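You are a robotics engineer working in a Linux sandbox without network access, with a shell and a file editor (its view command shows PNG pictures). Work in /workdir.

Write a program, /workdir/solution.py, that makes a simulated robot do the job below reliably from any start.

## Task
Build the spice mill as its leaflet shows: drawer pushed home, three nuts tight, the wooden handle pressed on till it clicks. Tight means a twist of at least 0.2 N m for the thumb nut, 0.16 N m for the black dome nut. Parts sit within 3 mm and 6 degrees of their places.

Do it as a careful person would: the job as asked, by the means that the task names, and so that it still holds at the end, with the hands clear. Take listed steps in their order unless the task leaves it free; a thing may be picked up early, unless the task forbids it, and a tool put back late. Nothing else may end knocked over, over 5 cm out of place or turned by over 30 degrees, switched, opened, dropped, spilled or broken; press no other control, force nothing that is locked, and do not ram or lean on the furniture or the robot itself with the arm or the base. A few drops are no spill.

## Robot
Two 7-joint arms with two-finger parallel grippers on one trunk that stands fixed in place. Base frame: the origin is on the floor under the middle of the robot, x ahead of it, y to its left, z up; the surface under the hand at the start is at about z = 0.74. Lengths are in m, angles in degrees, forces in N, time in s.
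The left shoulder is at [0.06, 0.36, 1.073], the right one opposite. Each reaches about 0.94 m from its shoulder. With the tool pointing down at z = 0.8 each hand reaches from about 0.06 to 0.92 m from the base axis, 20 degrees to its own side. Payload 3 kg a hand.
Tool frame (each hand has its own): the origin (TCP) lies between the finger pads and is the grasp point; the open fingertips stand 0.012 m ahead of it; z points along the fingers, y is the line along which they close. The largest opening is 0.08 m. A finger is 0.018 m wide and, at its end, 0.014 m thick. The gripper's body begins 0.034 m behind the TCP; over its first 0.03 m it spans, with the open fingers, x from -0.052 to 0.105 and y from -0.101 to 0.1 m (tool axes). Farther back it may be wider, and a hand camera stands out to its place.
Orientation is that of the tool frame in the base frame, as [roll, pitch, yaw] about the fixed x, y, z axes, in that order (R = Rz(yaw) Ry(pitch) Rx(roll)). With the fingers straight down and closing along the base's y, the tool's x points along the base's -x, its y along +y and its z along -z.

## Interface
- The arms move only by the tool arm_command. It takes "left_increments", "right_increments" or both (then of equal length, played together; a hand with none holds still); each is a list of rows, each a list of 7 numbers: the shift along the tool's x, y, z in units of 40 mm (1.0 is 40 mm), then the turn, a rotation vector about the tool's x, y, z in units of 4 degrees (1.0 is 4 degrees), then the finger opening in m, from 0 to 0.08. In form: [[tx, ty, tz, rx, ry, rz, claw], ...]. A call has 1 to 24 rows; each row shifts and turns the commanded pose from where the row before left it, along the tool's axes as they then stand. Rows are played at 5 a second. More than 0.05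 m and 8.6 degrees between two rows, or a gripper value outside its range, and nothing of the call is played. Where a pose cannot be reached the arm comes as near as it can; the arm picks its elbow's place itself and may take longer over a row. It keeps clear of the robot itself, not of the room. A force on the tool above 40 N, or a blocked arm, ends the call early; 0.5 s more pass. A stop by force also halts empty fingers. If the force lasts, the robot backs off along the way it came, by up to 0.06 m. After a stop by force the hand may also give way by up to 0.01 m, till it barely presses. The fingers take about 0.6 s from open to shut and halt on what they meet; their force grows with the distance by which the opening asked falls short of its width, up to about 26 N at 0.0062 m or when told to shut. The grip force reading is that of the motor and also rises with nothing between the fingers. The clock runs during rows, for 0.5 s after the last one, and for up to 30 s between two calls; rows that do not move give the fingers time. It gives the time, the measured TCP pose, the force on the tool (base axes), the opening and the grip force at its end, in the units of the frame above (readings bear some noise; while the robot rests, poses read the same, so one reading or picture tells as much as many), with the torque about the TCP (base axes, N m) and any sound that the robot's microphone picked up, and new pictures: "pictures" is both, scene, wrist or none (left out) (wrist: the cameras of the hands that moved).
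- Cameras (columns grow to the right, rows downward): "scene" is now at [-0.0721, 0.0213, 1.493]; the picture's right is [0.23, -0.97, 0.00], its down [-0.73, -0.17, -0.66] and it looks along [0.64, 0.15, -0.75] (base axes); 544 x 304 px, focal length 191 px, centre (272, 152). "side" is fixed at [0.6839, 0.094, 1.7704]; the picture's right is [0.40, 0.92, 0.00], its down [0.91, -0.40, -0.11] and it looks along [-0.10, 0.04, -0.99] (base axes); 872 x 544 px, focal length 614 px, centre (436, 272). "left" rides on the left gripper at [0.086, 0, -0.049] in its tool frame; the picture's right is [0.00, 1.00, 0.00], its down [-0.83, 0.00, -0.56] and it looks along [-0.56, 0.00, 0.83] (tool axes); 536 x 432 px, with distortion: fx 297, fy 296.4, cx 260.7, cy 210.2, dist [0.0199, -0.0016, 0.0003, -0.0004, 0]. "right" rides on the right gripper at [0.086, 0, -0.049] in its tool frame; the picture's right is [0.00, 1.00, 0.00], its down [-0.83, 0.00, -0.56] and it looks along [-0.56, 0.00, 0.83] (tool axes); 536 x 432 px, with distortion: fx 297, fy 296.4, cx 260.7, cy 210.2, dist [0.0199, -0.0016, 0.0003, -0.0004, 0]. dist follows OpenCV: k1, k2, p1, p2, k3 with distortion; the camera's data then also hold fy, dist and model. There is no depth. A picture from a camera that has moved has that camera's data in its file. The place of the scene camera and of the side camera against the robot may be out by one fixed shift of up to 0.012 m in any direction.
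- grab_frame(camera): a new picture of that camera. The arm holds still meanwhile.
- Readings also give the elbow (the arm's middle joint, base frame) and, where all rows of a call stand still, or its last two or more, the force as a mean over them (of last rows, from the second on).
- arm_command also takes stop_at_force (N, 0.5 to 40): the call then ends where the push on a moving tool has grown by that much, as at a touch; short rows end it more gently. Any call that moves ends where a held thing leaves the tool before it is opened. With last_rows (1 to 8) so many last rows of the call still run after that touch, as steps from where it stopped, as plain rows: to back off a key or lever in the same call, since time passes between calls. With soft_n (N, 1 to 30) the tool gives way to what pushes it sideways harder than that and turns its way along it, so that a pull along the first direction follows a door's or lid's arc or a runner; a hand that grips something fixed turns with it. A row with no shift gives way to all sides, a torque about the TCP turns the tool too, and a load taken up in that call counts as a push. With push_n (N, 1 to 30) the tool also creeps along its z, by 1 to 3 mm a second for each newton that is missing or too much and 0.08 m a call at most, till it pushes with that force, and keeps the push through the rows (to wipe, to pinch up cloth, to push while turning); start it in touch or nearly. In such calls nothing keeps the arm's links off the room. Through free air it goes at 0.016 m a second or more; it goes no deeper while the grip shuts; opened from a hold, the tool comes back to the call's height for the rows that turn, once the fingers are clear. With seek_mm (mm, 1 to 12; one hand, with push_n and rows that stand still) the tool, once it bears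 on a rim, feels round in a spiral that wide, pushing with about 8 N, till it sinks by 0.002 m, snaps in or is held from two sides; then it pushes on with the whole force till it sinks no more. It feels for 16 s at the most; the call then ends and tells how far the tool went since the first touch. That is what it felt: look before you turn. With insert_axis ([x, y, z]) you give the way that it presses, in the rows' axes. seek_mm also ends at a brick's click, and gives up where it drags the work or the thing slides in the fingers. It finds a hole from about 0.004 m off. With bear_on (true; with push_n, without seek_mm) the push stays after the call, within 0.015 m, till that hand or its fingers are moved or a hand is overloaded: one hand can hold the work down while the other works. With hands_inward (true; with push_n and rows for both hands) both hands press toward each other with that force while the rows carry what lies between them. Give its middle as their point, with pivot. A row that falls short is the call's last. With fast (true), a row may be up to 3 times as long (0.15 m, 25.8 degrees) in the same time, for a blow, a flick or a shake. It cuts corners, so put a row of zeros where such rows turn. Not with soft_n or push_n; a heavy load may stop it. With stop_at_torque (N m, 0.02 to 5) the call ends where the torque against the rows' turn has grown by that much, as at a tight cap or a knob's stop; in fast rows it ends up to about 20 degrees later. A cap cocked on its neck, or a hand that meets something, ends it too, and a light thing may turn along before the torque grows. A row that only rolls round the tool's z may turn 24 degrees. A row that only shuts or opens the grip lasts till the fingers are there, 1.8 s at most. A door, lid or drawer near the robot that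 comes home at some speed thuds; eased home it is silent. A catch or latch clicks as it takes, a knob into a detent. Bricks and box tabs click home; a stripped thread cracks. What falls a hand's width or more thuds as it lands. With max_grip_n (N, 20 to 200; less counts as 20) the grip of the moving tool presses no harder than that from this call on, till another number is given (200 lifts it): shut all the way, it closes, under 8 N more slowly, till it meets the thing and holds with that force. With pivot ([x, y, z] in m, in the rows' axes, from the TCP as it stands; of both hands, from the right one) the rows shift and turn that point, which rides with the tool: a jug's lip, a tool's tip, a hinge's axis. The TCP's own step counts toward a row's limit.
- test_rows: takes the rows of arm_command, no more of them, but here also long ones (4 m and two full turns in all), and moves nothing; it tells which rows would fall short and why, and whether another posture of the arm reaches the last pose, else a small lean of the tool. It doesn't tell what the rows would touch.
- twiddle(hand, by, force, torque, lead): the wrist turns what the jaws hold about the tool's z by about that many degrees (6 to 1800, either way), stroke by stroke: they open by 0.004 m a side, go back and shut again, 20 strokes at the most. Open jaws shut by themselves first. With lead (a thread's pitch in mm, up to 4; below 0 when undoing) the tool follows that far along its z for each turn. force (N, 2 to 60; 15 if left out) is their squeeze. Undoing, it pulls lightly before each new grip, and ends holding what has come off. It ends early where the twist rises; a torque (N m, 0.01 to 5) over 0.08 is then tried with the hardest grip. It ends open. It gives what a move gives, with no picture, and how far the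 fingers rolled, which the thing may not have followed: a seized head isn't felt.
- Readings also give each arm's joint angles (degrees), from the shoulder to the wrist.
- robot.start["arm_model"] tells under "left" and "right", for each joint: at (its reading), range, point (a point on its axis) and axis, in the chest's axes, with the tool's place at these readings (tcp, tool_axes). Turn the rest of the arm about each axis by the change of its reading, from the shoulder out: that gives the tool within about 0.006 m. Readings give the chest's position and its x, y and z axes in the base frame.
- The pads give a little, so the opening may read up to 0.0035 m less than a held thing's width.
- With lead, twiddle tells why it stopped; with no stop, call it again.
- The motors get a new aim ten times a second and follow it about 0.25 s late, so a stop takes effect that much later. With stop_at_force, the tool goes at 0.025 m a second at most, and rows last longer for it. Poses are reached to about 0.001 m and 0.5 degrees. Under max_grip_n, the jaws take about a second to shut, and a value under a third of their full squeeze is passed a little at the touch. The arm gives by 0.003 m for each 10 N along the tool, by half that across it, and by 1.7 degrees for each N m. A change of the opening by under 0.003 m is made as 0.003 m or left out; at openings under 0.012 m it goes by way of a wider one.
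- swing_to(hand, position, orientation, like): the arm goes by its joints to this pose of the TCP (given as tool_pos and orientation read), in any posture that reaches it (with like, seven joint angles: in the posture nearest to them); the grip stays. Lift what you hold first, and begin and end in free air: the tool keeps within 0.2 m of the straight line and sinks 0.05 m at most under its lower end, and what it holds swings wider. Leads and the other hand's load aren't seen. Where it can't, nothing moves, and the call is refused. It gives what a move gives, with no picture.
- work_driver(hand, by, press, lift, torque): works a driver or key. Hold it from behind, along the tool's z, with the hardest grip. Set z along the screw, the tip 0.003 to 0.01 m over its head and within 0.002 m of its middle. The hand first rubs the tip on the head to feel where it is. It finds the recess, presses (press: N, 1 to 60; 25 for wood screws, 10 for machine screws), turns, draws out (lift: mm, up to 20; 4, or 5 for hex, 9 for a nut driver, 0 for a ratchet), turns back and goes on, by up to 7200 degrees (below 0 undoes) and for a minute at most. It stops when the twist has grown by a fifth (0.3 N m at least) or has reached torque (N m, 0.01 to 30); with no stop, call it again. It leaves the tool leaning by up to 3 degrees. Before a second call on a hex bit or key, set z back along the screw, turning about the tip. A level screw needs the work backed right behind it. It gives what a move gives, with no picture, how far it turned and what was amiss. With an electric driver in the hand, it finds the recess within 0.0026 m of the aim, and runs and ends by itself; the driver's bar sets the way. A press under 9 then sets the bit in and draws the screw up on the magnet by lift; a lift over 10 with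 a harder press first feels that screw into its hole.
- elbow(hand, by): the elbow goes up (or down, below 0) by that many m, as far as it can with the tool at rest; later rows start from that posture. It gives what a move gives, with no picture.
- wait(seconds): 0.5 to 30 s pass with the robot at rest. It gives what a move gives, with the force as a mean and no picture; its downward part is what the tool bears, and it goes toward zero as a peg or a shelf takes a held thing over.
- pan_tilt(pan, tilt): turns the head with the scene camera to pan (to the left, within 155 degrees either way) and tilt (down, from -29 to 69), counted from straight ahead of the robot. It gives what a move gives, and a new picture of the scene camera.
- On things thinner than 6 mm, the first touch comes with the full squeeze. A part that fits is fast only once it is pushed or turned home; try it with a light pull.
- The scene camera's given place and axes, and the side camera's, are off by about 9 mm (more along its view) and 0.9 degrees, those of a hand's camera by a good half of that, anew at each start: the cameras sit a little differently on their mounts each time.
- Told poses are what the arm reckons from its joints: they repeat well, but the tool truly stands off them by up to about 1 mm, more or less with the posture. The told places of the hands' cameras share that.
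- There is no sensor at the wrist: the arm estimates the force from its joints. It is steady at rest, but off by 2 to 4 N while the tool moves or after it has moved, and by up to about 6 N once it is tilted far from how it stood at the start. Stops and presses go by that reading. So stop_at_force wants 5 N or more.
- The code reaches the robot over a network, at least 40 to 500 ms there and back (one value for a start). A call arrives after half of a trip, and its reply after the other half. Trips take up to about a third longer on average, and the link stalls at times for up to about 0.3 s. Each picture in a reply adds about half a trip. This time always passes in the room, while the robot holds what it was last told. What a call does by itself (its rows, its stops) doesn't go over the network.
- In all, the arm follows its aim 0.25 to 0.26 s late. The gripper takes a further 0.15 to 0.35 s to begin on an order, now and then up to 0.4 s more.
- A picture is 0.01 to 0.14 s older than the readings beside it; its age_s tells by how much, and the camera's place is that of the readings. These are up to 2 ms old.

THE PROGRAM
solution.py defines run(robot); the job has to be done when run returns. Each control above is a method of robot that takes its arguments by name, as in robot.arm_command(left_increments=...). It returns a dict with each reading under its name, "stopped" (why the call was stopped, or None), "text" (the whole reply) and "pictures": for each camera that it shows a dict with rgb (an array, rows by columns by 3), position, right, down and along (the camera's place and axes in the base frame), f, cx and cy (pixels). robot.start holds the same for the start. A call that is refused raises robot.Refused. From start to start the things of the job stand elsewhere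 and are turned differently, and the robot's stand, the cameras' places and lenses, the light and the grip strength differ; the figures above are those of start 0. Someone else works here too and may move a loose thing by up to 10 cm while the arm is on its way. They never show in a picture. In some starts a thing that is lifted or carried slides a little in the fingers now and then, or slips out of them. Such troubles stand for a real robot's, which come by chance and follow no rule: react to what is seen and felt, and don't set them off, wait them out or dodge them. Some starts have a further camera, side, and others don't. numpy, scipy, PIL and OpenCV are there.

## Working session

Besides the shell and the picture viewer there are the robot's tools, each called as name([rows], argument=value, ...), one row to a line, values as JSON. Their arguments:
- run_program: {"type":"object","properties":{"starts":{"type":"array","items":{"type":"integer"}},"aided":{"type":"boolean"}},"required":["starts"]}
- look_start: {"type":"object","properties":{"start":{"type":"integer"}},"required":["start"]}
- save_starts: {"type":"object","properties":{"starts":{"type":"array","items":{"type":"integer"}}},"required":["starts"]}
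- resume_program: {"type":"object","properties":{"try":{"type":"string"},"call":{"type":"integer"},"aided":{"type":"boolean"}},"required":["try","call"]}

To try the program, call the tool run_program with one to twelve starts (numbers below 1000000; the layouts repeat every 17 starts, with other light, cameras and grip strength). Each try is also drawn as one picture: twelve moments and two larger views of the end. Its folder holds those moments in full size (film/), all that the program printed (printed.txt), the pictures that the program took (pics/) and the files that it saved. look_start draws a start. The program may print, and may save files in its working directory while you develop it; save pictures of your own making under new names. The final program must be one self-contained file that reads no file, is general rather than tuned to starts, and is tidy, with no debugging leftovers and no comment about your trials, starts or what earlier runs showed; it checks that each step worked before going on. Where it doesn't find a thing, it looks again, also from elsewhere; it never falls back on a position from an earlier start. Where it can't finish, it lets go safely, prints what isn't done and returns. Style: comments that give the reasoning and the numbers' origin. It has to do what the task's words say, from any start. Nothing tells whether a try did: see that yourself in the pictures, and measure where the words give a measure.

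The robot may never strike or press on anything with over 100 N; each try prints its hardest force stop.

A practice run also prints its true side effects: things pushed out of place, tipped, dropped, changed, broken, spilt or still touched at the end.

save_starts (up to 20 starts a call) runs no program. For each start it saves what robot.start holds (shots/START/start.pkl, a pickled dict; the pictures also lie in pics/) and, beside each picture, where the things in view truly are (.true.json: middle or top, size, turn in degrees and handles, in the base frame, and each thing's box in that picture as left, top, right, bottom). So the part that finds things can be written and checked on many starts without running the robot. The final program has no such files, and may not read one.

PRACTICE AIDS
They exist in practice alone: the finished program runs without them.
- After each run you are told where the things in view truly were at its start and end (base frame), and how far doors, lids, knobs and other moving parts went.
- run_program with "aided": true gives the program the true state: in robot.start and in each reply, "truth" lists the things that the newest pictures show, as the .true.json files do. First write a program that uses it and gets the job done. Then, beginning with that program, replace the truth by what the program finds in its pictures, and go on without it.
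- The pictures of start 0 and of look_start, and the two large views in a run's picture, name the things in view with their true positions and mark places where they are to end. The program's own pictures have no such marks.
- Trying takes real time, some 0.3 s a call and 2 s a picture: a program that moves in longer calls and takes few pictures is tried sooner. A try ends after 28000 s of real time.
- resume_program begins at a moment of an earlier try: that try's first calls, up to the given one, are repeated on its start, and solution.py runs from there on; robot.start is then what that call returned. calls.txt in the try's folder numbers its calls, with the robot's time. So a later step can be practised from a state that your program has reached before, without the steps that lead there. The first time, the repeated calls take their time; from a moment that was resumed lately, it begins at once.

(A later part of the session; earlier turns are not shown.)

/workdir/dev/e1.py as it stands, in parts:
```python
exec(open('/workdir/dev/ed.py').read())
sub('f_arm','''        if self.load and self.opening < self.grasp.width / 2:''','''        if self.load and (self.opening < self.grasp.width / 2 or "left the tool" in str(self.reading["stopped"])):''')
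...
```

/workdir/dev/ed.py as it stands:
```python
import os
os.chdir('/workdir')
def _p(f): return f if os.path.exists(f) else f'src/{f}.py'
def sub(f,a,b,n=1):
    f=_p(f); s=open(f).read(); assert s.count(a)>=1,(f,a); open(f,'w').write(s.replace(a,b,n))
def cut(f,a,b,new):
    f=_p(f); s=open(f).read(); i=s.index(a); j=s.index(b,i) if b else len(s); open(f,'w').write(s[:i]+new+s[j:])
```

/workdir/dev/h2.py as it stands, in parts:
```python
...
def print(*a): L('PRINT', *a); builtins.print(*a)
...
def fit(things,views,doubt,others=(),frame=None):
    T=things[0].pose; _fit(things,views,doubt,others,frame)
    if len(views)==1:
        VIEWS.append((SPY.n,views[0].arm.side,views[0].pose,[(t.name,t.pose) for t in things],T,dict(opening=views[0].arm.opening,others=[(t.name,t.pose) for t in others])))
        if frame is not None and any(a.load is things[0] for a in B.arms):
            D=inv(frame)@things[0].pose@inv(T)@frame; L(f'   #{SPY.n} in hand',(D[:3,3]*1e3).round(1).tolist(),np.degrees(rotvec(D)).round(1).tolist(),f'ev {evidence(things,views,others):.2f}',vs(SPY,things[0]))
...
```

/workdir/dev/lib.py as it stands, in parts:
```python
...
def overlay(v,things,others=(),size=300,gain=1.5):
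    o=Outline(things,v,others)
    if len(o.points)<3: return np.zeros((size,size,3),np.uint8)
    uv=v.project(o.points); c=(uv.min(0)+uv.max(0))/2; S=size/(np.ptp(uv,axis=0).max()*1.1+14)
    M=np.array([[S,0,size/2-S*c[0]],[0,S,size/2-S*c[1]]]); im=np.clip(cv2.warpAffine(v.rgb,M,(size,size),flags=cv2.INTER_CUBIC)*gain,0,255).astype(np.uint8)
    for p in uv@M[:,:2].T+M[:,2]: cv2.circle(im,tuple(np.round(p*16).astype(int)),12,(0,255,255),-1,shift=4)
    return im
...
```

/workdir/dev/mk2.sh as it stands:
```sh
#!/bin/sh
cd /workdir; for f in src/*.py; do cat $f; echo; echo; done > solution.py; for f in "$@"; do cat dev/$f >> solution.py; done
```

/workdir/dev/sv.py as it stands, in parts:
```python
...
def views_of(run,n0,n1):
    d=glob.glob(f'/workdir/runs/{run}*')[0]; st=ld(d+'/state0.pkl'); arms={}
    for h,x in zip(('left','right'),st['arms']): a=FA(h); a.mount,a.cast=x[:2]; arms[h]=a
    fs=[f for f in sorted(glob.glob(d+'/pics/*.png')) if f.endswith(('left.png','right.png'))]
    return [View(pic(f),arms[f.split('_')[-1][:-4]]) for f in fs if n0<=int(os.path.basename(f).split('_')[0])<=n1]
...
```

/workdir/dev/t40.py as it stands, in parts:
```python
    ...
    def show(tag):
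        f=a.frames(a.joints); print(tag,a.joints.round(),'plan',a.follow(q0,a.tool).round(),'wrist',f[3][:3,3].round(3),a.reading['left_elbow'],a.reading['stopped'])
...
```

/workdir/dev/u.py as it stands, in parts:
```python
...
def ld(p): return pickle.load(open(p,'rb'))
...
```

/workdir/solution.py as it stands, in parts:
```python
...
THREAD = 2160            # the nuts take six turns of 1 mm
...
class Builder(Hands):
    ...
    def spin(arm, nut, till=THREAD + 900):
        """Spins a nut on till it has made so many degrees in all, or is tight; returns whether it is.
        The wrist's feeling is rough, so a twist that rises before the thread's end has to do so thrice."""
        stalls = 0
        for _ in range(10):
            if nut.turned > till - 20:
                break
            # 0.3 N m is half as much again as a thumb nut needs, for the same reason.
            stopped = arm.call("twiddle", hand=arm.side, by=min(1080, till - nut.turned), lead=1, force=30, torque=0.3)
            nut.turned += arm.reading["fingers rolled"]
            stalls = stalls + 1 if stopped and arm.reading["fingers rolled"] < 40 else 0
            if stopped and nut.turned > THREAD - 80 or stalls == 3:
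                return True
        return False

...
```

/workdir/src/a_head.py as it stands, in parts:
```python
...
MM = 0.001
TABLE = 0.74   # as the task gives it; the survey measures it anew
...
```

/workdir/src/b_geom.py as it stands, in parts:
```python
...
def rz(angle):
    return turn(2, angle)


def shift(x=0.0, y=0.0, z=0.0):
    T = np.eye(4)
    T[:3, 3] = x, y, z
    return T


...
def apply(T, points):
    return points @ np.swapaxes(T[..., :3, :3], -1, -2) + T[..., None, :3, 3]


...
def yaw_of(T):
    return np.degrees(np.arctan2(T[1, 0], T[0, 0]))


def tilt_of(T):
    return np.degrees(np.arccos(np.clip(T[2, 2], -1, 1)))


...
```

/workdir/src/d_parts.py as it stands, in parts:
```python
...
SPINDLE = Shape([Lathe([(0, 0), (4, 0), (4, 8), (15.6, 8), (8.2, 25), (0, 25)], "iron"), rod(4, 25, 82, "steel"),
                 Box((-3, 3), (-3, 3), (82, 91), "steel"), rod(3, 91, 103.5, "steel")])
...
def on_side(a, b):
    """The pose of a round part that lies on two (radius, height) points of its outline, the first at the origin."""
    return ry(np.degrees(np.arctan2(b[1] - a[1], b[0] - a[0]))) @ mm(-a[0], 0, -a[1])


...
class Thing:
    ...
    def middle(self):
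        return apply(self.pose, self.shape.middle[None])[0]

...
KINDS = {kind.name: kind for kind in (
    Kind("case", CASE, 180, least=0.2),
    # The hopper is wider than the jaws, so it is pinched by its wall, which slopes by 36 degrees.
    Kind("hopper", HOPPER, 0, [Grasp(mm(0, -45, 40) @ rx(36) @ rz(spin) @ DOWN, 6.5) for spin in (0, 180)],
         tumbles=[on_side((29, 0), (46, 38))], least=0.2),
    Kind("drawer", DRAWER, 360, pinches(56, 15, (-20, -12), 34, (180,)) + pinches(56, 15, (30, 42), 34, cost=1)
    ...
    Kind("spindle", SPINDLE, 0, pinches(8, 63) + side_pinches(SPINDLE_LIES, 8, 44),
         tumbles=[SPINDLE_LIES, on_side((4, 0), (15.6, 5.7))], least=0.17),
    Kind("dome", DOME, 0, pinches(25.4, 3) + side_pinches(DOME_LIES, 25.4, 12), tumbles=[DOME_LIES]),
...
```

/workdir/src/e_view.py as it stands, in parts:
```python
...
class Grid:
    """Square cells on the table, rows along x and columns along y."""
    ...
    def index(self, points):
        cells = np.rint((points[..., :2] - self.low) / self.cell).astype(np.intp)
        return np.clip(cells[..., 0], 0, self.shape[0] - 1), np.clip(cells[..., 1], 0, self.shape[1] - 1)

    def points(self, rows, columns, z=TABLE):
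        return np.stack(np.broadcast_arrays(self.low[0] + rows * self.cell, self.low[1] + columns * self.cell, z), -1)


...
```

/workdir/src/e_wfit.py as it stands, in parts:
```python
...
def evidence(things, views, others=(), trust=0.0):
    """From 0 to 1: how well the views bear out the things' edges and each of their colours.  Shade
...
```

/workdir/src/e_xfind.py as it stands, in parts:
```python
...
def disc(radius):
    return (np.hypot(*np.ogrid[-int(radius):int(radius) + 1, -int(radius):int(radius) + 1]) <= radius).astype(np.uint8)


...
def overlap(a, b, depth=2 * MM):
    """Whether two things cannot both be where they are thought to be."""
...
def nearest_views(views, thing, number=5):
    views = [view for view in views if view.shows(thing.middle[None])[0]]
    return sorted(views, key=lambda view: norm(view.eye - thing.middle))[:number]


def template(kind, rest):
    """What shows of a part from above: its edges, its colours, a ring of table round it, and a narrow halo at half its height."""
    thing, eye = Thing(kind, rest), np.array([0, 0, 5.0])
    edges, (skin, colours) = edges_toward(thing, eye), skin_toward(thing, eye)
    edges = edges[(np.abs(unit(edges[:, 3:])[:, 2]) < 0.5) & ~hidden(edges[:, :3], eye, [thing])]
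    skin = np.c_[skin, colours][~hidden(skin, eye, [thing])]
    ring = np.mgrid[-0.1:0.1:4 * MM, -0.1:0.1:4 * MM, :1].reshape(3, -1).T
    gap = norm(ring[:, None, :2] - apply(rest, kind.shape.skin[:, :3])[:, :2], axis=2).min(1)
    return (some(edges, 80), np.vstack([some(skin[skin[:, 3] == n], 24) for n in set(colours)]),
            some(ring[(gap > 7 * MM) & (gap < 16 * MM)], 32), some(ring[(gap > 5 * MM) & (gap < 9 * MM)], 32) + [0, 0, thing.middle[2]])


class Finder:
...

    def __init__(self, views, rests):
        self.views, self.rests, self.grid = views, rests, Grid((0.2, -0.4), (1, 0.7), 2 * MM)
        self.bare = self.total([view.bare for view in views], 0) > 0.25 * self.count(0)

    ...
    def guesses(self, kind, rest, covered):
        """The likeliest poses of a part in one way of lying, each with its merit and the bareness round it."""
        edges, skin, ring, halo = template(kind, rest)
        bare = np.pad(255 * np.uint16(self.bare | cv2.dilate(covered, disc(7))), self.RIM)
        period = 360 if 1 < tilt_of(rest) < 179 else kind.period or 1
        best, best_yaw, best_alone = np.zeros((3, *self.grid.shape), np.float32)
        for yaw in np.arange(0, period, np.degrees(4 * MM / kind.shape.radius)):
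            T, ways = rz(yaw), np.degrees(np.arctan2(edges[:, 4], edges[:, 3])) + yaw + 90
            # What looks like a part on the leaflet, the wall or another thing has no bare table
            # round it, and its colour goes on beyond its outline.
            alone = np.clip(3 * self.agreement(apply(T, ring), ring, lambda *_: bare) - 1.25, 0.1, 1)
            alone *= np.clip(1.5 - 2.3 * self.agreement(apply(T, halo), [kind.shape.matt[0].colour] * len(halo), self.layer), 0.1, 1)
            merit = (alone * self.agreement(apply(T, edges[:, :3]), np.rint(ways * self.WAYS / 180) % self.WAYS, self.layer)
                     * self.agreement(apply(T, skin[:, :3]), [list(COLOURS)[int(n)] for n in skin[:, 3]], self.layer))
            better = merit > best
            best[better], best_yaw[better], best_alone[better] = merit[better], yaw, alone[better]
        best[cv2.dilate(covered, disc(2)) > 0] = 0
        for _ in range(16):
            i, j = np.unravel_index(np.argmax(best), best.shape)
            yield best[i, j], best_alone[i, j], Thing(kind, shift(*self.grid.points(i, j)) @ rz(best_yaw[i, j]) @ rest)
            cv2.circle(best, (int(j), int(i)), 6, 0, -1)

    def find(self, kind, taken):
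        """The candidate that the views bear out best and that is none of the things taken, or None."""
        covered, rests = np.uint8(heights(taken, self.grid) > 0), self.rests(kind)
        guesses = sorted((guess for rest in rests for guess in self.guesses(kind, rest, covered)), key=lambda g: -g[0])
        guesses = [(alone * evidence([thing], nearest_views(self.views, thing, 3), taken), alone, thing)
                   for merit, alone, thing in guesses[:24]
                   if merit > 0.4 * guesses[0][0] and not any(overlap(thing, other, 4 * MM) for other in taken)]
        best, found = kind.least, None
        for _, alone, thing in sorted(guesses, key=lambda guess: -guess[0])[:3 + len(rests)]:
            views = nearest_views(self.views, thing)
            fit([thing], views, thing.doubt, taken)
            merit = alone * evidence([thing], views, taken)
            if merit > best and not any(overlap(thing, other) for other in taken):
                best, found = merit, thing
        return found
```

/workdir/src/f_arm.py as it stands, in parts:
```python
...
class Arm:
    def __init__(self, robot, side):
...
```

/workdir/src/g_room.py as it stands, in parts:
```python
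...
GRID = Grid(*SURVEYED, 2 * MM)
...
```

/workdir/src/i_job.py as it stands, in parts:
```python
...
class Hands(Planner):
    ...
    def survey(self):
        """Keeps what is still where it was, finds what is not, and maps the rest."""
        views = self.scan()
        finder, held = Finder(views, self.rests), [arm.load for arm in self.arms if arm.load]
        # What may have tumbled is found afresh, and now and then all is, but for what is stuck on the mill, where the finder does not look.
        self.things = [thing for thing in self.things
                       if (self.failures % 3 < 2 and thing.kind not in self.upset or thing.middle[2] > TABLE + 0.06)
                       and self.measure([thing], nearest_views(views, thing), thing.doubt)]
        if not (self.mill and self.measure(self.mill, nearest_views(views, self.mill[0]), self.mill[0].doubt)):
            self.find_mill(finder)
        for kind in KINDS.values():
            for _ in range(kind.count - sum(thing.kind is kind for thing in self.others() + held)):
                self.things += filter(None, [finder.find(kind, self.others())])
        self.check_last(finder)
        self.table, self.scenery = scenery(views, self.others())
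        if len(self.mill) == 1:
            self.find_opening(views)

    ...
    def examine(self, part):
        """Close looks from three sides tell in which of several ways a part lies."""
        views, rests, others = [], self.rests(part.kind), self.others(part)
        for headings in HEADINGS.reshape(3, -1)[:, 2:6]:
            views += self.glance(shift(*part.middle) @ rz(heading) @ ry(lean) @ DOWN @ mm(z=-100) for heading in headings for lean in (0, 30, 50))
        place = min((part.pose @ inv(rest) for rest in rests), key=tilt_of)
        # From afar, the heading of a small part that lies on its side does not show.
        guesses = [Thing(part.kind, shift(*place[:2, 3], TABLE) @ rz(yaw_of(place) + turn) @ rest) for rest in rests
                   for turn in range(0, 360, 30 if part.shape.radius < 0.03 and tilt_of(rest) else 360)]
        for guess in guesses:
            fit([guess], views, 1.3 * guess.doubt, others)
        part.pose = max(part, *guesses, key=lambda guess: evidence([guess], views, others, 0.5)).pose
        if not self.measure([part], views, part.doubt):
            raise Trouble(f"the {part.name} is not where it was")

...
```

```bash
cd /workdir && cat src/h_plan.py; cat dev/s1.py dev/sv.py dev/short.sh
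```

```text
# ---------------------------------------------------------------------------
# Planning: which hand takes a thing how, and where there is room for it.
# ---------------------------------------------------------------------------

HOVER = mm(z=-75)   # from this far back the camera looks straight at the grasp point
LIFT = np.array([0, 0, 0.01])
HEADINGS = np.arange(0, 360, 15)
MIDDLE = np.array([0.5, 0.03, TABLE])   # where both arms reach easily

# The case is lifted from inside its recess, with the palm slanting between the posts.
CASE_GRASPS = [Grasp(fingertips(57.5, spin=spin), 15) for spin in (45, 135, 225, 315)]
CASE_FOOT = np.vstack([CASE.edges[CASE.edges[:, 2] == 0, :3], CASE.skin[::40, :3] * [1, 1, 0]])


def drawer_path(case):
    step = STEPS[0]
    return np.vstack([apply(case @ shift(*share * step.back) @ step.leave, DRAWER.edges[::3, :3]) for share in (0, 0.5, 1.2)])


def uncovered(relief, part):
    return relief.clears(skin_toward(part, part.middle + [0, 0, 9])[0], 0, -4)


class Planner:
    def __init__(self, robot):
        self.arms = [Arm(robot, side) for side in ("left", "right")]
        self.things = []   # what lies about
        self.mill = []     # the case and the parts that sit on it
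        self.touched, self.upset = None, set()   # the kind of part last touched, and those that may have tumbled
        # Till the table has been seen, the arms keep high and hardly wider than they stand at first.
        width = max(0.52, *(np.abs(arm.bulk(arm.joints)[:, 1]).max() + 0.06 for arm in self.arms)) + 0.04
        wide = np.abs(GRID.points(*np.indices(GRID.shape))[..., 1]) > width
        self.table, self.scenery = None, np.where(wide, 2, CEILING - 0.02).astype(np.float32)
        self.failures, self.dice = 0, np.random.default_rng(0)

    @property
    def case(self):
        return self.mill[0].pose

    def fitted(self, name):
        return [part for part in self.mill if part.name == name][-1]

    def loose(self, name):
        return [thing for thing in self.things if thing.name == name]

    def rests(self, kind):
        return kind.rests + kind.tumbles * (kind in self.upset)

    def others(self, *things):
        return [thing for thing in self.things + self.mill if thing not in things]

    def other_arm(self, arm):
        return self.arms[arm is self.arms[0]]

    def relief(self, *without):
        """After a failure, chance has a say in the costs, so that another way is tried."""
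        return Relief(np.maximum(self.scenery, heights(self.others(*without), GRID)), self.arms,
                      lambda: self.failures * self.dice.random())

    @staticmethod
    def to_part(relief, arm, part, grasp):
        tools = part.pose @ part.kind.turns @ grasp.pose
        return cheapest(relief.way(arm, [tool @ HOVER, tool], grasp.opening) for tool in tools)

    @staticmethod
    def to_goal(relief, arm, goals, grasp, back, swivel=0):
        """The way in with the part, and out again without it.  `goals` are poses of the part with a cost each."""
        ways = []
        for goal, cost in goals:
            tool = goal @ grasp.pose
            entry = shift(*back + 12 * MM * unit(back)) @ tool
            above = [mm(z=150) @ entry] * int(back[2] < MM)   # the drawer would hide the case from the camera
            turned = [goal @ rz(share * swivel) @ grasp.pose for share in (1, 0, -1, 0) if swivel]
            ways.append(relief.way(arm, [*above, entry, tool, *turned, tool @ HOVER], grasp.opening, cost, tool))
        return cheapest(ways)

    def transfer(self, part, goals, back, swivel=0):
        """The cheapest grasp in which one hand can both take the part and bring it to a goal, with the way to the part."""
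        relief, best = self.relief(part), (np.inf, None)
        if not uncovered(relief, part):
            return None
        for grasp, arm in product(part.kind.grasps, self.arms):
            there = grasp.cost < best[0] and (grasp.firm or back is LIFT) and self.to_part(relief, arm, part, grasp)
            on = there and grasp.cost + there.cost < best[0] and self.to_goal(relief, arm, goals, grasp, back, swivel)
            if on and grasp.cost + there.cost + on.cost < best[0]:
                best = grasp.cost + there.cost + on.cost, (grasp, there)
        return best[1]

    def goals(self, step):
        """The poses in which a part may be left on the mill, and the way back from them."""
        turns = [(turn, 0) for turn in step.kind.turns]
        if step.kind.name == "crank":
            turns = [(rz(heading), cost) for heading, cost in self.crank_headings()]
        base = self.fitted(step.on).pose
        return [(base @ step.leave @ turn, cost) for turn, cost in turns], base[:3, :3] @ step.back

    def spare_places(self, part):
        """Roomy patches of table that both hands reach, away from the mill; for each, the part's poses there."""
        free = np.uint8(self.table & (self.relief().top == 0))
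        free[GRID.index(drawer_path(self.case))] = 0
        room = cv2.distanceTransform(free, cv2.DIST_L2, 5) * GRID.cell - part.shape.radius
        points = GRID.points(*np.indices(GRID.shape))
        merit = (np.minimum(room, 0.05) + np.minimum(norm(points - self.case[:3, 3], axis=2), 0.18) / 2
                 - 0.6 * norm(points - MIDDLE, axis=2) ** 2 - (room < 0.01))
        spots = []
        while merit.max() > 0:
            spots.append(points[np.unravel_index(np.argmax(merit), GRID.shape)])
            merit[norm(points - spots[-1], axis=2) < 0.07] = 0
        return [shift(*spot) @ rz(HEADINGS[::2]) @ rest for rest in part.kind.rests[:1] + part.kind.tumbles[:1] for spot in spots]

    def can_take(self, part, *without):
        relief = self.relief(part, *without)
        return uncovered(relief, part) and any(self.to_part(relief, arm, part, grasp) for grasp in part.kind.grasps for arm in self.arms)

    def to_nut(self, relief, nut, arms, hand=True):
        """Straight down onto a nut whose underside ends at this pose, with room to spin the hand."""
        grasp = KINDS["nut"].grasps[0]
        tools = nut @ rz(HEADINGS) @ grasp.pose
        if relief.tightness(tools[::2], grasp.opening) == np.inf:
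            return None
        return cheapest(relief.way(arm, [tool @ HOVER, tool], grasp.opening, hand=hand) for arm in arms for tool in tools[::2])

    def to_fork(self, relief, crank):
        """One hand's way to hold the crank's end between its fingers, lying level under the other, which turns the dome nut."""
        pairs = []
        for arm, lean in product(self.arms, (80, 70)):
            tool = crank @ mm(83.5, 0, -2) @ ry(lean) @ rz(180) @ DOWN @ mm(z=-7)
            fork = relief.way(arm, [mm(z=20) @ tool @ mm(z=-60), tool @ mm(z=-30), tool], 0.02, (80 - lean) / 20)
            if fork:
                other = self.other_arm(arm)
                parked, relief.rivals[other] = relief.rivals[other], arm.bulk(arm.follow(fork.joints, tool))
                turn = self.to_nut(relief, crank @ mm(z=10), [other], hand=False)
                relief.rivals[other] = parked
                pairs += [(fork.cost + turn.cost, fork, turn)] if turn else []
        return min(pairs, key=lambda pair: pair[0], default=None)

    def crank_headings(self, enough=24):
        """Where the crank may point while the dome nut is tightened, the nearer to the drawer's end the better."""
        relief, found = self.relief(*(thing for thing in self.things if thing.kind.grasps and thing.name != "handle")), []
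        for heading in sorted(wrap(HEADINGS), key=abs):
            pair = len(found) < enough and self.to_fork(relief, self.case @ mm(z=133) @ rz(heading))
            found += [(heading, pair[0] + abs(heading) / 60)] if pair else []
        return found

    def to_knob(self, relief, x):
        """The way for shut fingers to push the drawer's knob from x mm before the case's middle till it is home."""
        ways = []
        for arm, (lean, spin) in product(self.arms, ((-26, 180), (-21, 180), (52, 0))):
            lead = 12 * abs(np.sin(np.radians(lean))) + 9 * np.cos(np.radians(lean))   # of the fingertips' front corner
            start, end = (self.case @ fingertips(20, lean, at + lead, spin) for at in (x + 8, 94.5))
            ways.append(relief.way(arm, [start @ HOVER, start, end], 0, lean > 0))
        return cheapest(ways)

    def awkwardness(self, drawer):
        """A cost for building the mill where the case now is; infinite if the drawer or the hands lack room."""
        if not self.relief(drawer, self.mill[0]).clears(drawer_path(self.case), 8, 4):
            return np.inf
        relief, (goals, back) = self.relief(drawer), self.goals(STEPS[0])
        ways = [self.to_knob(relief, 143), *(self.to_nut(relief, self.case @ mm(x, 0, 113), self.arms) for x in (64, -64)),
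                cheapest(self.to_goal(relief, arm, goals, grasp, back) for grasp in drawer.kind.grasps for arm in self.arms)]
        headings = self.crank_headings(4) if all(ways) else []
        if len(headings) < 2:
            return np.inf
        return sum(way.cost for way in ways) + min(cost for _, cost in headings) + 2 * (not self.transfer(drawer, goals, back))

    def hindered(self):
        """How many parts the growing mill would keep the hands from, each at its turn."""
        things, mill, count = self.things, self.mill, 0
        self.things, self.mill = list(things), list(mill)
        for step in STEPS:
            for part in self.loose(step.kind.name)[:1]:
                count += apart(part.pose, self.case) < 0.3 and not self.can_take(part) and self.can_take(part, *self.mill)
                self.things.remove(part)
            self.mill.append(Thing(step.kind, self.fitted(step.on).pose @ step.seat))
        self.things, self.mill = things, mill
        return count

    def case_places(self, drawer):
        """Free places for the case with room for the drawer, the near and central ones first."""
        case, start, tried = self.mill[0], self.case, []
        places = np.array([shift(x, y, TABLE) @ rz(heading) for x, y, heading in
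                           product(np.arange(0.36, 0.7, 0.015), np.arange(-0.18, 0.32, 0.015), HEADINGS)])
        places = places[self.table[GRID.index(apply(places, CASE_FOOT))].all(1)]
        places = places[self.relief(case).clears(apply(places, CASE_FOOT), 12, -1)]
        places = places[self.relief(case, drawer).clears(apply(places, drawer_path(np.eye(4))[::5]), 10, 4)]
        turns = wrap(np.degrees(np.arctan2(places[:, 1, 0], places[:, 0, 0])) - yaw_of(start))
        costs = (norm(places[:, :3, 3] - start[:3, 3], axis=1) + 2 * norm(places[:, :3, 3] - MIDDLE, axis=1)) / 0.1 + np.abs(turns) / 60
        for place in places[np.argsort(costs)]:
            if len(tried) < 60 and not any(apart(place, T) < 0.04 and angle_of(inv(place) @ T) < 20 for T in tried):
                tried.append(place)
        return tried

    def carry(self, goal):
        """A grasp of the case, the way to it, and the case's poses on its short, low way to the goal."""
        start, relief = self.case, self.relief(self.mill[0])
        path = np.array([between(start, goal, share) for share in np.linspace(0, 1, 25)])
        # The arm sags by 5 mm under the case's 17 N.
        path = [*shift(z=relief.grown(6)[GRID.index(apply(path, CASE_FOOT))].max() + 15 * MM) @ path[::4], goal]
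        way = cheapest(relief.way(arm, [start @ grasp.pose @ HOVER, *np.array([start, *path]) @ grasp.pose], 0.016,
                                  tool=start @ grasp.pose) for arm in self.arms for grasp in CASE_GRASPS)
        return way and (Grasp(inv(start) @ way.tool, 15), way, path)

    def case_move(self):
        """How to carry the case to the best place for building; None if it stands there."""
        if not self.loose("drawer"):
            raise Trouble("the drawer is not in sight")
        drawer, case, start, best = self.loose("drawer")[0], self.mill[0], self.case, (np.inf, None)
        for goal in [start, *self.case_places(drawer)]:
            # A move has its price, and the case may end a few degrees off, so there must be room for that too.
            cost = (goal is not start) * (9 + apart(goal, start) / 0.1)
            turns = (0,) if goal is start else (-3, 3)
            for turn in turns:
                case.pose = goal @ rz(turn)
                cost += self.awkwardness(drawer) / len(turns) if cost < best[0] else 0
            cost += 12 * self.hindered() if cost < best[0] else 0
            case.pose = start
            move = None if goal is start or cost >= best[0] else self.carry(goal)
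            if cost < best[0] and (move or goal is start):
                best = cost, move
        if best[0] == np.inf:
            raise Trouble("there is no place for the case with room for the drawer")
        return best[1]
exec(open('lib.py').read()); exec(open('sv.py').read())
st=ld('/workdir/runs/043_start1/state2.pkl'); others=[Thing(KINDS[n],T) for n,T in st['things']+st['mill'] if n!='spindle']
V=views_of('043_start1',int(sys.argv[1]),int(sys.argv[2])); print(len(V)); K=KINDS['spindle']
F=Finder(V,lambda k:k.rests+k.tumbles); cov=np.uint8(heights(others,F.grid)>0); ims=[]
for rest in F.rests(K):
    for m,al,t in list(F.guesses(K,rest,cov))[:4]:
        v=nearest_views(V,t); e0=evidence([t],v[:3],others); fit([t],v,t.doubt,others)
        print(round(tilt_of(rest)),t.middle.round(3),f'merit {m:.3f} alone {al:.2f} raw {e0:.2f} fit {evidence([t],v,others):.2f}')
t=F.find(K,others); print(t.middle); p=t.middle
cv2.imwrite('../pics/w1.png',np.hstack([overlay(v,[t],others,250) for v in nearest_views(V,t)])[...,::-1])
# survey views of a run:  views_of(run, which survey)
def views_of(run,n0,n1):
    d=glob.glob(f'/workdir/runs/{run}*')[0]; st=ld(d+'/state0.pkl'); arms={}
    for h,x in zip(('left','right'),st['arms']): a=FA(h); a.mount,a.cast=x[:2]; arms[h]=a
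    fs=[f for f in sorted(glob.glob(d+'/pics/*.png')) if f.endswith(('left.png','right.png'))]
    return [View(pic(f),arms[f.split('_')[-1][:-4]]) for f in fs if n0<=int(os.path.basename(f).split('_')[0])<=n1]
def crop(v,p,r=.06,size=260):
    c=v.project(np.array([p]))[0]; S=size/2/(r*v.lens[0,0]/norm(v.eye-p))
    M=np.array([[S,0,size/2-S*c[0]],[0,S,size/2-S*c[1]]]); return np.clip(cv2.warpAffine(v.rgb,M,(size,size),flags=cv2.INTER_CUBIC)*1.3,0,255).astype(np.uint8)
#!/bin/sh
# the unusual lines of a run's log
for d in /workdir/runs/$1*; do echo "## $(basename $d)"; awk '
/^==/ {step=$4; next}
/PRINT|REFUSED|case move|set down|survey missing \[.[a-z]|NO |Traceback/ {print step": "substr($0,1,150); next}
/feel short/ {if ($4>3) printf "%s:f%s ", step, $4; next}
/twiddle/ {printf "tw%s ", $NF; next}
/arm_command|swing_to/ {if ($0 !~ /torque/) print step": "substr($0,1,170); next}
/   crank / {last=$0}
END {print last}' $d/log.txt; done
```

```bash
cd /workdir/dev && cat lib.py | head -60; cat > s2.py <<'E'
exec(open('lib.py').read()); exec(open('sv.py').read())
st=ld('/workdir/runs/043_start1/state2.pkl'); tb=st['table']
d=cv2.distanceTransform(np.uint8(tb),cv2.DIST_L2,5)*2
for p in [(0.833,0.296),(0.588,0.553),(0.576,0.426)]: print(p,d[GRID.index(np.array(p))])
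others=[Thing(KINDS[n],T) for n,T in st['things']+st['mill'] if n!='spindle']
V=views_of('043_start1',159,207); K=KINDS['spindle']
ims=[]
for h in (5.7,5.2):
  rest=on_side((4,0),(15.6,h)); rest=shift(*-apply(rest,SPINDLE.middle[None])[0,:2])@rest
  best=[]
  for yaw in range(0,360,20):
    t=Thing(K,shift(.576,.426,TABLE)@rz(yaw)@rest); v=nearest_views(V,t); fit([t],v,t.doubt,others); best.append((evidence([t],v,others),yaw,t))
  e,yaw,t=max(best,key=lambda b:b[0]); print(h,tilt_of(rest),e,yaw,t.middle,evidence([t],v,others,1))
  ims.append(np.hstack([overlay(x,[t],others,250) for x in nearest_views(V,t)]))
cv2.imwrite('../pics/w1.png',np.vstack(ims)[...,::-1])
E
python3 s2.py
```

```text
import glob,json,time,sys,os,pickle
from u import ld,montage,truth,start,offset
for f in sorted(glob.glob('/workdir/src/*.py')):
    if os.path.basename(f)[0] in globals().get('ONLY','abcdefgh'): exec(compile(open(f).read(),f,'exec'))
RUNS={int(r.split('start')[1]):r for r in sorted(glob.glob('/workdir/runs/02[013]_*'))+open('/workdir/cache/runs.txt').read().split()}
class FA:
    def __init__(s,side): s.side=side; s.mount=np.eye(4); s.opening=.08; s.wood=np.zeros(3)
def pic(f):
    p=json.load(open(f[:-4]+'.json')); p['rgb']=cv2.imread(f)[...,::-1].copy(); return p
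def survey(s,cal=True):
    out={}
    for h in('left','right'):
        a=FA(h); fn=f'/workdir/cache/mount_{s}_{h}.npy'
        if cal and os.path.exists(fn): a.mount=np.load(fn)
        out[h]=(a,[View(pic(f),a) for f in sorted(glob.glob(RUNS[s]+f'/pics/*_{h}.png'))[1:12]])
        a.cast=np.median([v.log[::4,::4,1:] for v in out[h][1]],(0,1,2))
    return out
VERB=False
class Th:
    def __init__(s,name,shape,pose): s.name,s.shape,s.pose=name,shape,pose
SH={'mill case':CASE,'mill drawer':DRAWER,'grinding ring':RING,'mill spindle':SPINDLE,'copper hopper':HOPPER,'bridge bar':BAR,'nylon washer':WASHER,'steel collar':COLLAR,'red crank':CRANK,'thumb nut':NUT,'black dome nut':DOME,'wooden crank handle':HANDLE,'mill parts rest':REST,'spindle holder':HOLDER}
def truths(s):
    out=[]
    for t in truth(s):
        if t['name'] in SH:
            sh=SH[t['name']]; out.append(Th(t['name'],sh,shift(*t['centre'])@rz(t['yaw'])@shift(*-sh.middle))); out[-1].t=t
    return out
def overlay(v,things,others=(),size=300,gain=1.5):
    o=Outline(things,v,others)
    if len(o.points)<3: return np.zeros((size,size,3),np.uint8)
    uv=v.project(o.points); c=(uv.min(0)+uv.max(0))/2; S=size/(np.ptp(uv,axis=0).max()*1.1+14)
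    M=np.array([[S,0,size/2-S*c[0]],[0,S,size/2-S*c[1]]]); im=np.clip(cv2.warpAffine(v.rgb,M,(size,size),flags=cv2.INTER_CUBIC)*gain,0,255).astype(np.uint8)
    for p in uv@M[:,:2].T+M[:,2]: cv2.circle(im,tuple(np.round(p*16).astype(int)),12,(0,255,255),-1,shift=4)
    return im
def nearest(V,t,n=4):
    c=apply(t.pose,t.shape.middle[None]); return sorted([v for v in V if v.shows(c)[0]],key=lambda v:norm(v.eye-c[0]))[:n]
NM={'case':'mill case','drawer':'mill drawer','ring':'grinding ring','spindle':'mill spindle','hopper':'copper hopper','bar':'bridge bar','washer':'nylon washer','collar':'steel collar','crank':'red crank','nut':'thumb nut','dome':'black dome nut','handle':'wooden crank handle','rest':'mill parts rest','holder':'spindle holder'}
def off(s,t):
    d=[norm(np.array(x['centre'])-t.middle)*1e3 for x in truth(s) if x['name']==NM[t.name]]; return min(d) if d else -1
def found(s): return [Thing(KINDS[n],T) for n,T in ld(f'/workdir/cache/found{s}.pkl')]
(0.833, 0.296) 0.0
(0.588, 0.553) 0.0
(0.576, 0.426) 120.0
5.7 26.168546921944877 0.2397925620094873 200 [0.57727495 0.42581574 0.78820971] 0.379201257719924
5.2 24.145541960421657 0.28342357704561366 180 [0.57678671 0.42548549 0.78885858] 0.41865227131025384
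```

View /workdir/pics/w1.png

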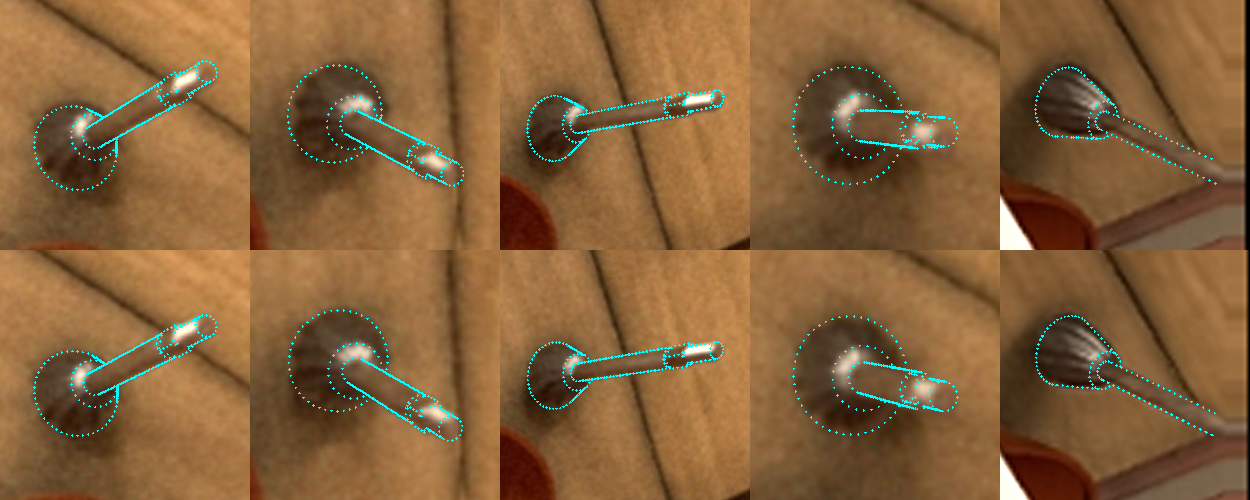

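```bash
cd /workdir/dev && cat > p1.py <<'E'
exec(open('/workdir/dev/ed.py').read())
sub('d_parts','on_side((4, 0), (15.6, 5.7))','on_side((4, 0), (15.6, 5.2))')
sub('e_xfind','''def template(kind, rest):''','''def swivelled(thing):
    """From above, the heading of a small part on its side or of a leaning spindle does not show: so all are tried."""
    hub, tilt = apply(thing.pose, np.array([[0, 0, 12 * MM]]))[0], tilt_of(thing.pose)
    hides = not thing.kind.period and tilt > 20 and (tilt < 45 or thing.shape.radius < 0.025)
    return [Thing(thing.kind, shift(*hub) @ rz(turn) @ shift(*-hub) @ thing.pose) for turn in range(0, 360, 24 if hides else 360)]


def template(kind, rest):''')
sub('e_xfind','''    def __init__(self, views, rests):
        self.views, self.rests, self.grid = views, rests, Grid((0.2, -0.4), (1, 0.7), 2 * MM)
''','''    def __init__(self, views, rests, table):
        self.views, self.rests, self.grid = views, rests, Grid((0.2, -0.4), (1, 0.7), 2 * MM)
        self.open = cv2.erode(np.uint8(table), disc(4))[GRID.index(self.grid.points(*np.indices(self.grid.shape)))]
''')
sub('e_xfind','''        best[cv2.dilate(covered, disc(2)) > 0] = 0
''','''        best[cv2.dilate(covered, disc(2)) > 0] = 0
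        if any(rest is T for T in kind.tumbles):   # the leaflet's margin looks much like a spindle on its side
            best *= self.open
''')
sub('e_xfind','''        guesses = [(alone * evidence([thing], nearest_views(self.views, thing, 3), taken), alone, thing)
                   for merit, alone, thing in guesses[:24]
                   if merit > 0.4 * guesses[0][0] and not any(overlap(thing, other, 4 * MM) for other in taken)]
''','''        guesses = [max(((alone * evidence([thing], nearest_views(self.views, thing, 3), taken), alone, thing)
                        for thing in swivelled(guess)), key=lambda guess: guess[0])
                   for merit, alone, guess in guesses[:24]
                   if merit > 0.4 * guesses[0][0] and not any(overlap(guess, other, 4 * MM) for other in taken)]
''')
sub('i_job','Finder(views, self.rests)','Finder(views, self.rests, self.table)')
sub('i_job','''        # From afar, the heading of a small part that lies on its side does not show.
        guesses = [Thing(part.kind, shift(*place[:2, 3], TABLE) @ rz(yaw_of(place) + turn) @ rest) for rest in rests
                   for turn in range(0, 360, 30 if part.shape.radius < 0.03 and tilt_of(rest) else 360)]
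''','''        guesses = [guess for rest in rests for guess in swivelled(Thing(part.kind, shift(*place[:2, 3], TABLE) @ rz(yaw_of(place)) @ rest))]
''')
sub('h_plan','self.table, self.scenery = None, np.where','self.table, self.scenery = ~wide, np.where')
E
python3 p1.py && sed -i 's/F=Finder(V,lambda k:k.rests+k.tumbles)/F=Finder(V,lambda k:k.rests+k.tumbles,st["table"])/' s1.py && time python3 s1.py 159 207; grep -n "Finder(" *.py | grep -v "^p1"
```

```text
21
0 [0.586 0.416 0.792] merit 0.066 alone 1.00 raw 0.02 fit 0.04
0 [0.756 0.532 0.792] merit 0.066 alone 0.67 raw 0.08 fit 0.10
0 [0.658 0.466 0.792] merit 0.059 alone 1.00 raw 0.04 fit 0.06
0 [0.553 0.534 0.792] merit 0.056 alone 0.72 raw 0.12 fit 0.10
98 [0.796 0.5   0.75 ] merit 0.144 alone 1.00 raw 0.11 fit 0.08
98 [0.477 0.537 0.75 ] merit 0.137 alone 0.91 raw 0.11 fit 0.14
98 [0.916 0.501 0.75 ] merit 0.126 alone 1.00 raw 0.09 fit 0.09
98 [0.85  0.536 0.75 ] merit 0.123 alone 0.61 raw 0.15 fit 0.16
24 [0.577 0.425 0.789] merit 0.141 alone 1.00 raw 0.17 fit 0.28
24 [0.585 0.25  0.789] merit 0.110 alone 1.00 raw 0.07 fit 0.06
24 [0.362 0.345 0.789] merit 0.105 alone 1.00 raw 0.14 fit 0.19
24 [0.609 0.415 0.789] merit 0.101 alone 0.93 raw 0.06 fit 0.12
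[0.57703175 0.42527735 0.78885858]
e1.py:4:sub('i_job','''        finder = Finder(views, self.rests)
e1.py:5:''','''        finder, held = Finder(views, self.rests), [arm.load for arm in self.arms if arm.load]
s1.py:4:F=Finder(V,lambda k:k.rests+k.tumbles,st["table"]); cov=np.uint8(heights(others,F.grid)>0); ims=[]
v11.py:2:s=0;V=[v for a,vs in survey(s).values() for v in vs]; F=Finder(V,(.22,-.35),(1.,.7)); T=[Thing(KINDS[n],p) for n,p in ld('/tmp/found0.pkl') if n!='rest']
v12.py:4:    V=[v for a,vs in survey(s).values() for v in vs]; F=Finder(V,(.22,-.35),(1.,.7)); T=[Thing(KINDS[n],p) for n,p in ld(f'/tmp/found{s}.pkl')]
v13.py:4:    V=[v for a,vs in survey(s).values() for v in vs]; F=Finder(V,(.22,-.45),(1.,.7)); G=F.grid; n=F.count(0)
v20.py:7:    S=survey(s); V=[v for a,vs in S.values() for v in vs]; F=Finder(V,(.2,-.4),(1.,.7)); T=found(s); out=''
v21.py:6:    S=survey(s); V=[v for a,vs in S.values() for v in vs]; F=Finder(V,(.2,-.4),(1.,.7)); T=found(s)
v22.py:3:s=0; S=survey(s); V=[v for a,vs in S.values() for v in vs]; F=Finder(V,(.2,-.4),(1.,.7)); T=found(s)
v7.py:7:    V=[v for a,vs in S.values() for v in vs]; t0=time.time(); F=Finder(V,(.22,-.35),(1.,.7)); taken=[]
real	0m14.453s
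user	0m16.336s
sys	0m1.783s
```

```bash
cd /workdir && grep -n "twiddle" runs/04[0-3]_start*/log.txt | cut -c1-230 | tail -40; sed -n '405,413p' runs/043_start6/calls.txt | cut -c1-250; grep -i -n "hardest\|force stop" runs/043_start6/*.txt | head
```

```text
runs/043_start6/log.txt:114:    #409 twiddle left [-1.2, -1.2, 0.0] None  1080.0
runs/043_start6/log.txt:115:    #410 twiddle left [-0.9, -0.5, 0.4] None  940.0
runs/043_start6/log.txt:116:    #411 twiddle left [-0.6, -1.4, 0.2] the force on the tool passed its limit at 40 N (the readings are from after the stop); the commanded pose is n  135.0
runs/043_start6/log.txt:134:    #445 twiddle left [0.2, -0.7, -0.6] None  1010.0
runs/043_start6/log.txt:135:    #446 twiddle left [-1.0, -1.1, 0.0] None  940.0
runs/043_start6/log.txt:136:    #447 twiddle left [-0.6, -0.1, 0.1] the twist at the wrist rose to the torque asked for  209.0
runs/043_start6/log.txt:223:    #730 twiddle right [1.2, 0.1, 1.4] None  980.0
runs/043_start6/log.txt:224:    #731 twiddle right [2.1, -0.2, 0.6] None  900.0
runs/043_start6/log.txt:225:    #732 twiddle right [1.7, 0.2, 1.4] None  160.0
405 762.8 s swing_to
406 763.0 s grab_frame
407 765.3 s arm_command
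408 768.1 s arm_command
409 834.8 s twiddle
410 897.7 s twiddle
411 913.2 s twiddle
412 914.5 s arm_command
413 916.8 s arm_command
```

```bash
cd /workdir/dev && cat > p2.py <<'E'
exec(open('/workdir/dev/ed.py').read())
sub('j_build','''            stalls = stalls + 1 if stopped and arm.reading["fingers rolled"] < 40 else 0
            if stopped and nut.turned > THREAD - 80 or stalls == 3:
''','''            stalls = stalls + 1 if stopped and arm.reading["fingers rolled"] < 40 else 0
            if "twist" in str(stopped) and nut.turned > THREAD - 80 or stalls == 3:
''')
E
python3 p2.py; cd /workdir; dev/mk2.sh h2.py; python3 -c "import ast;ast.parse(open('solution.py').read())"
```

```text
(no output)
```

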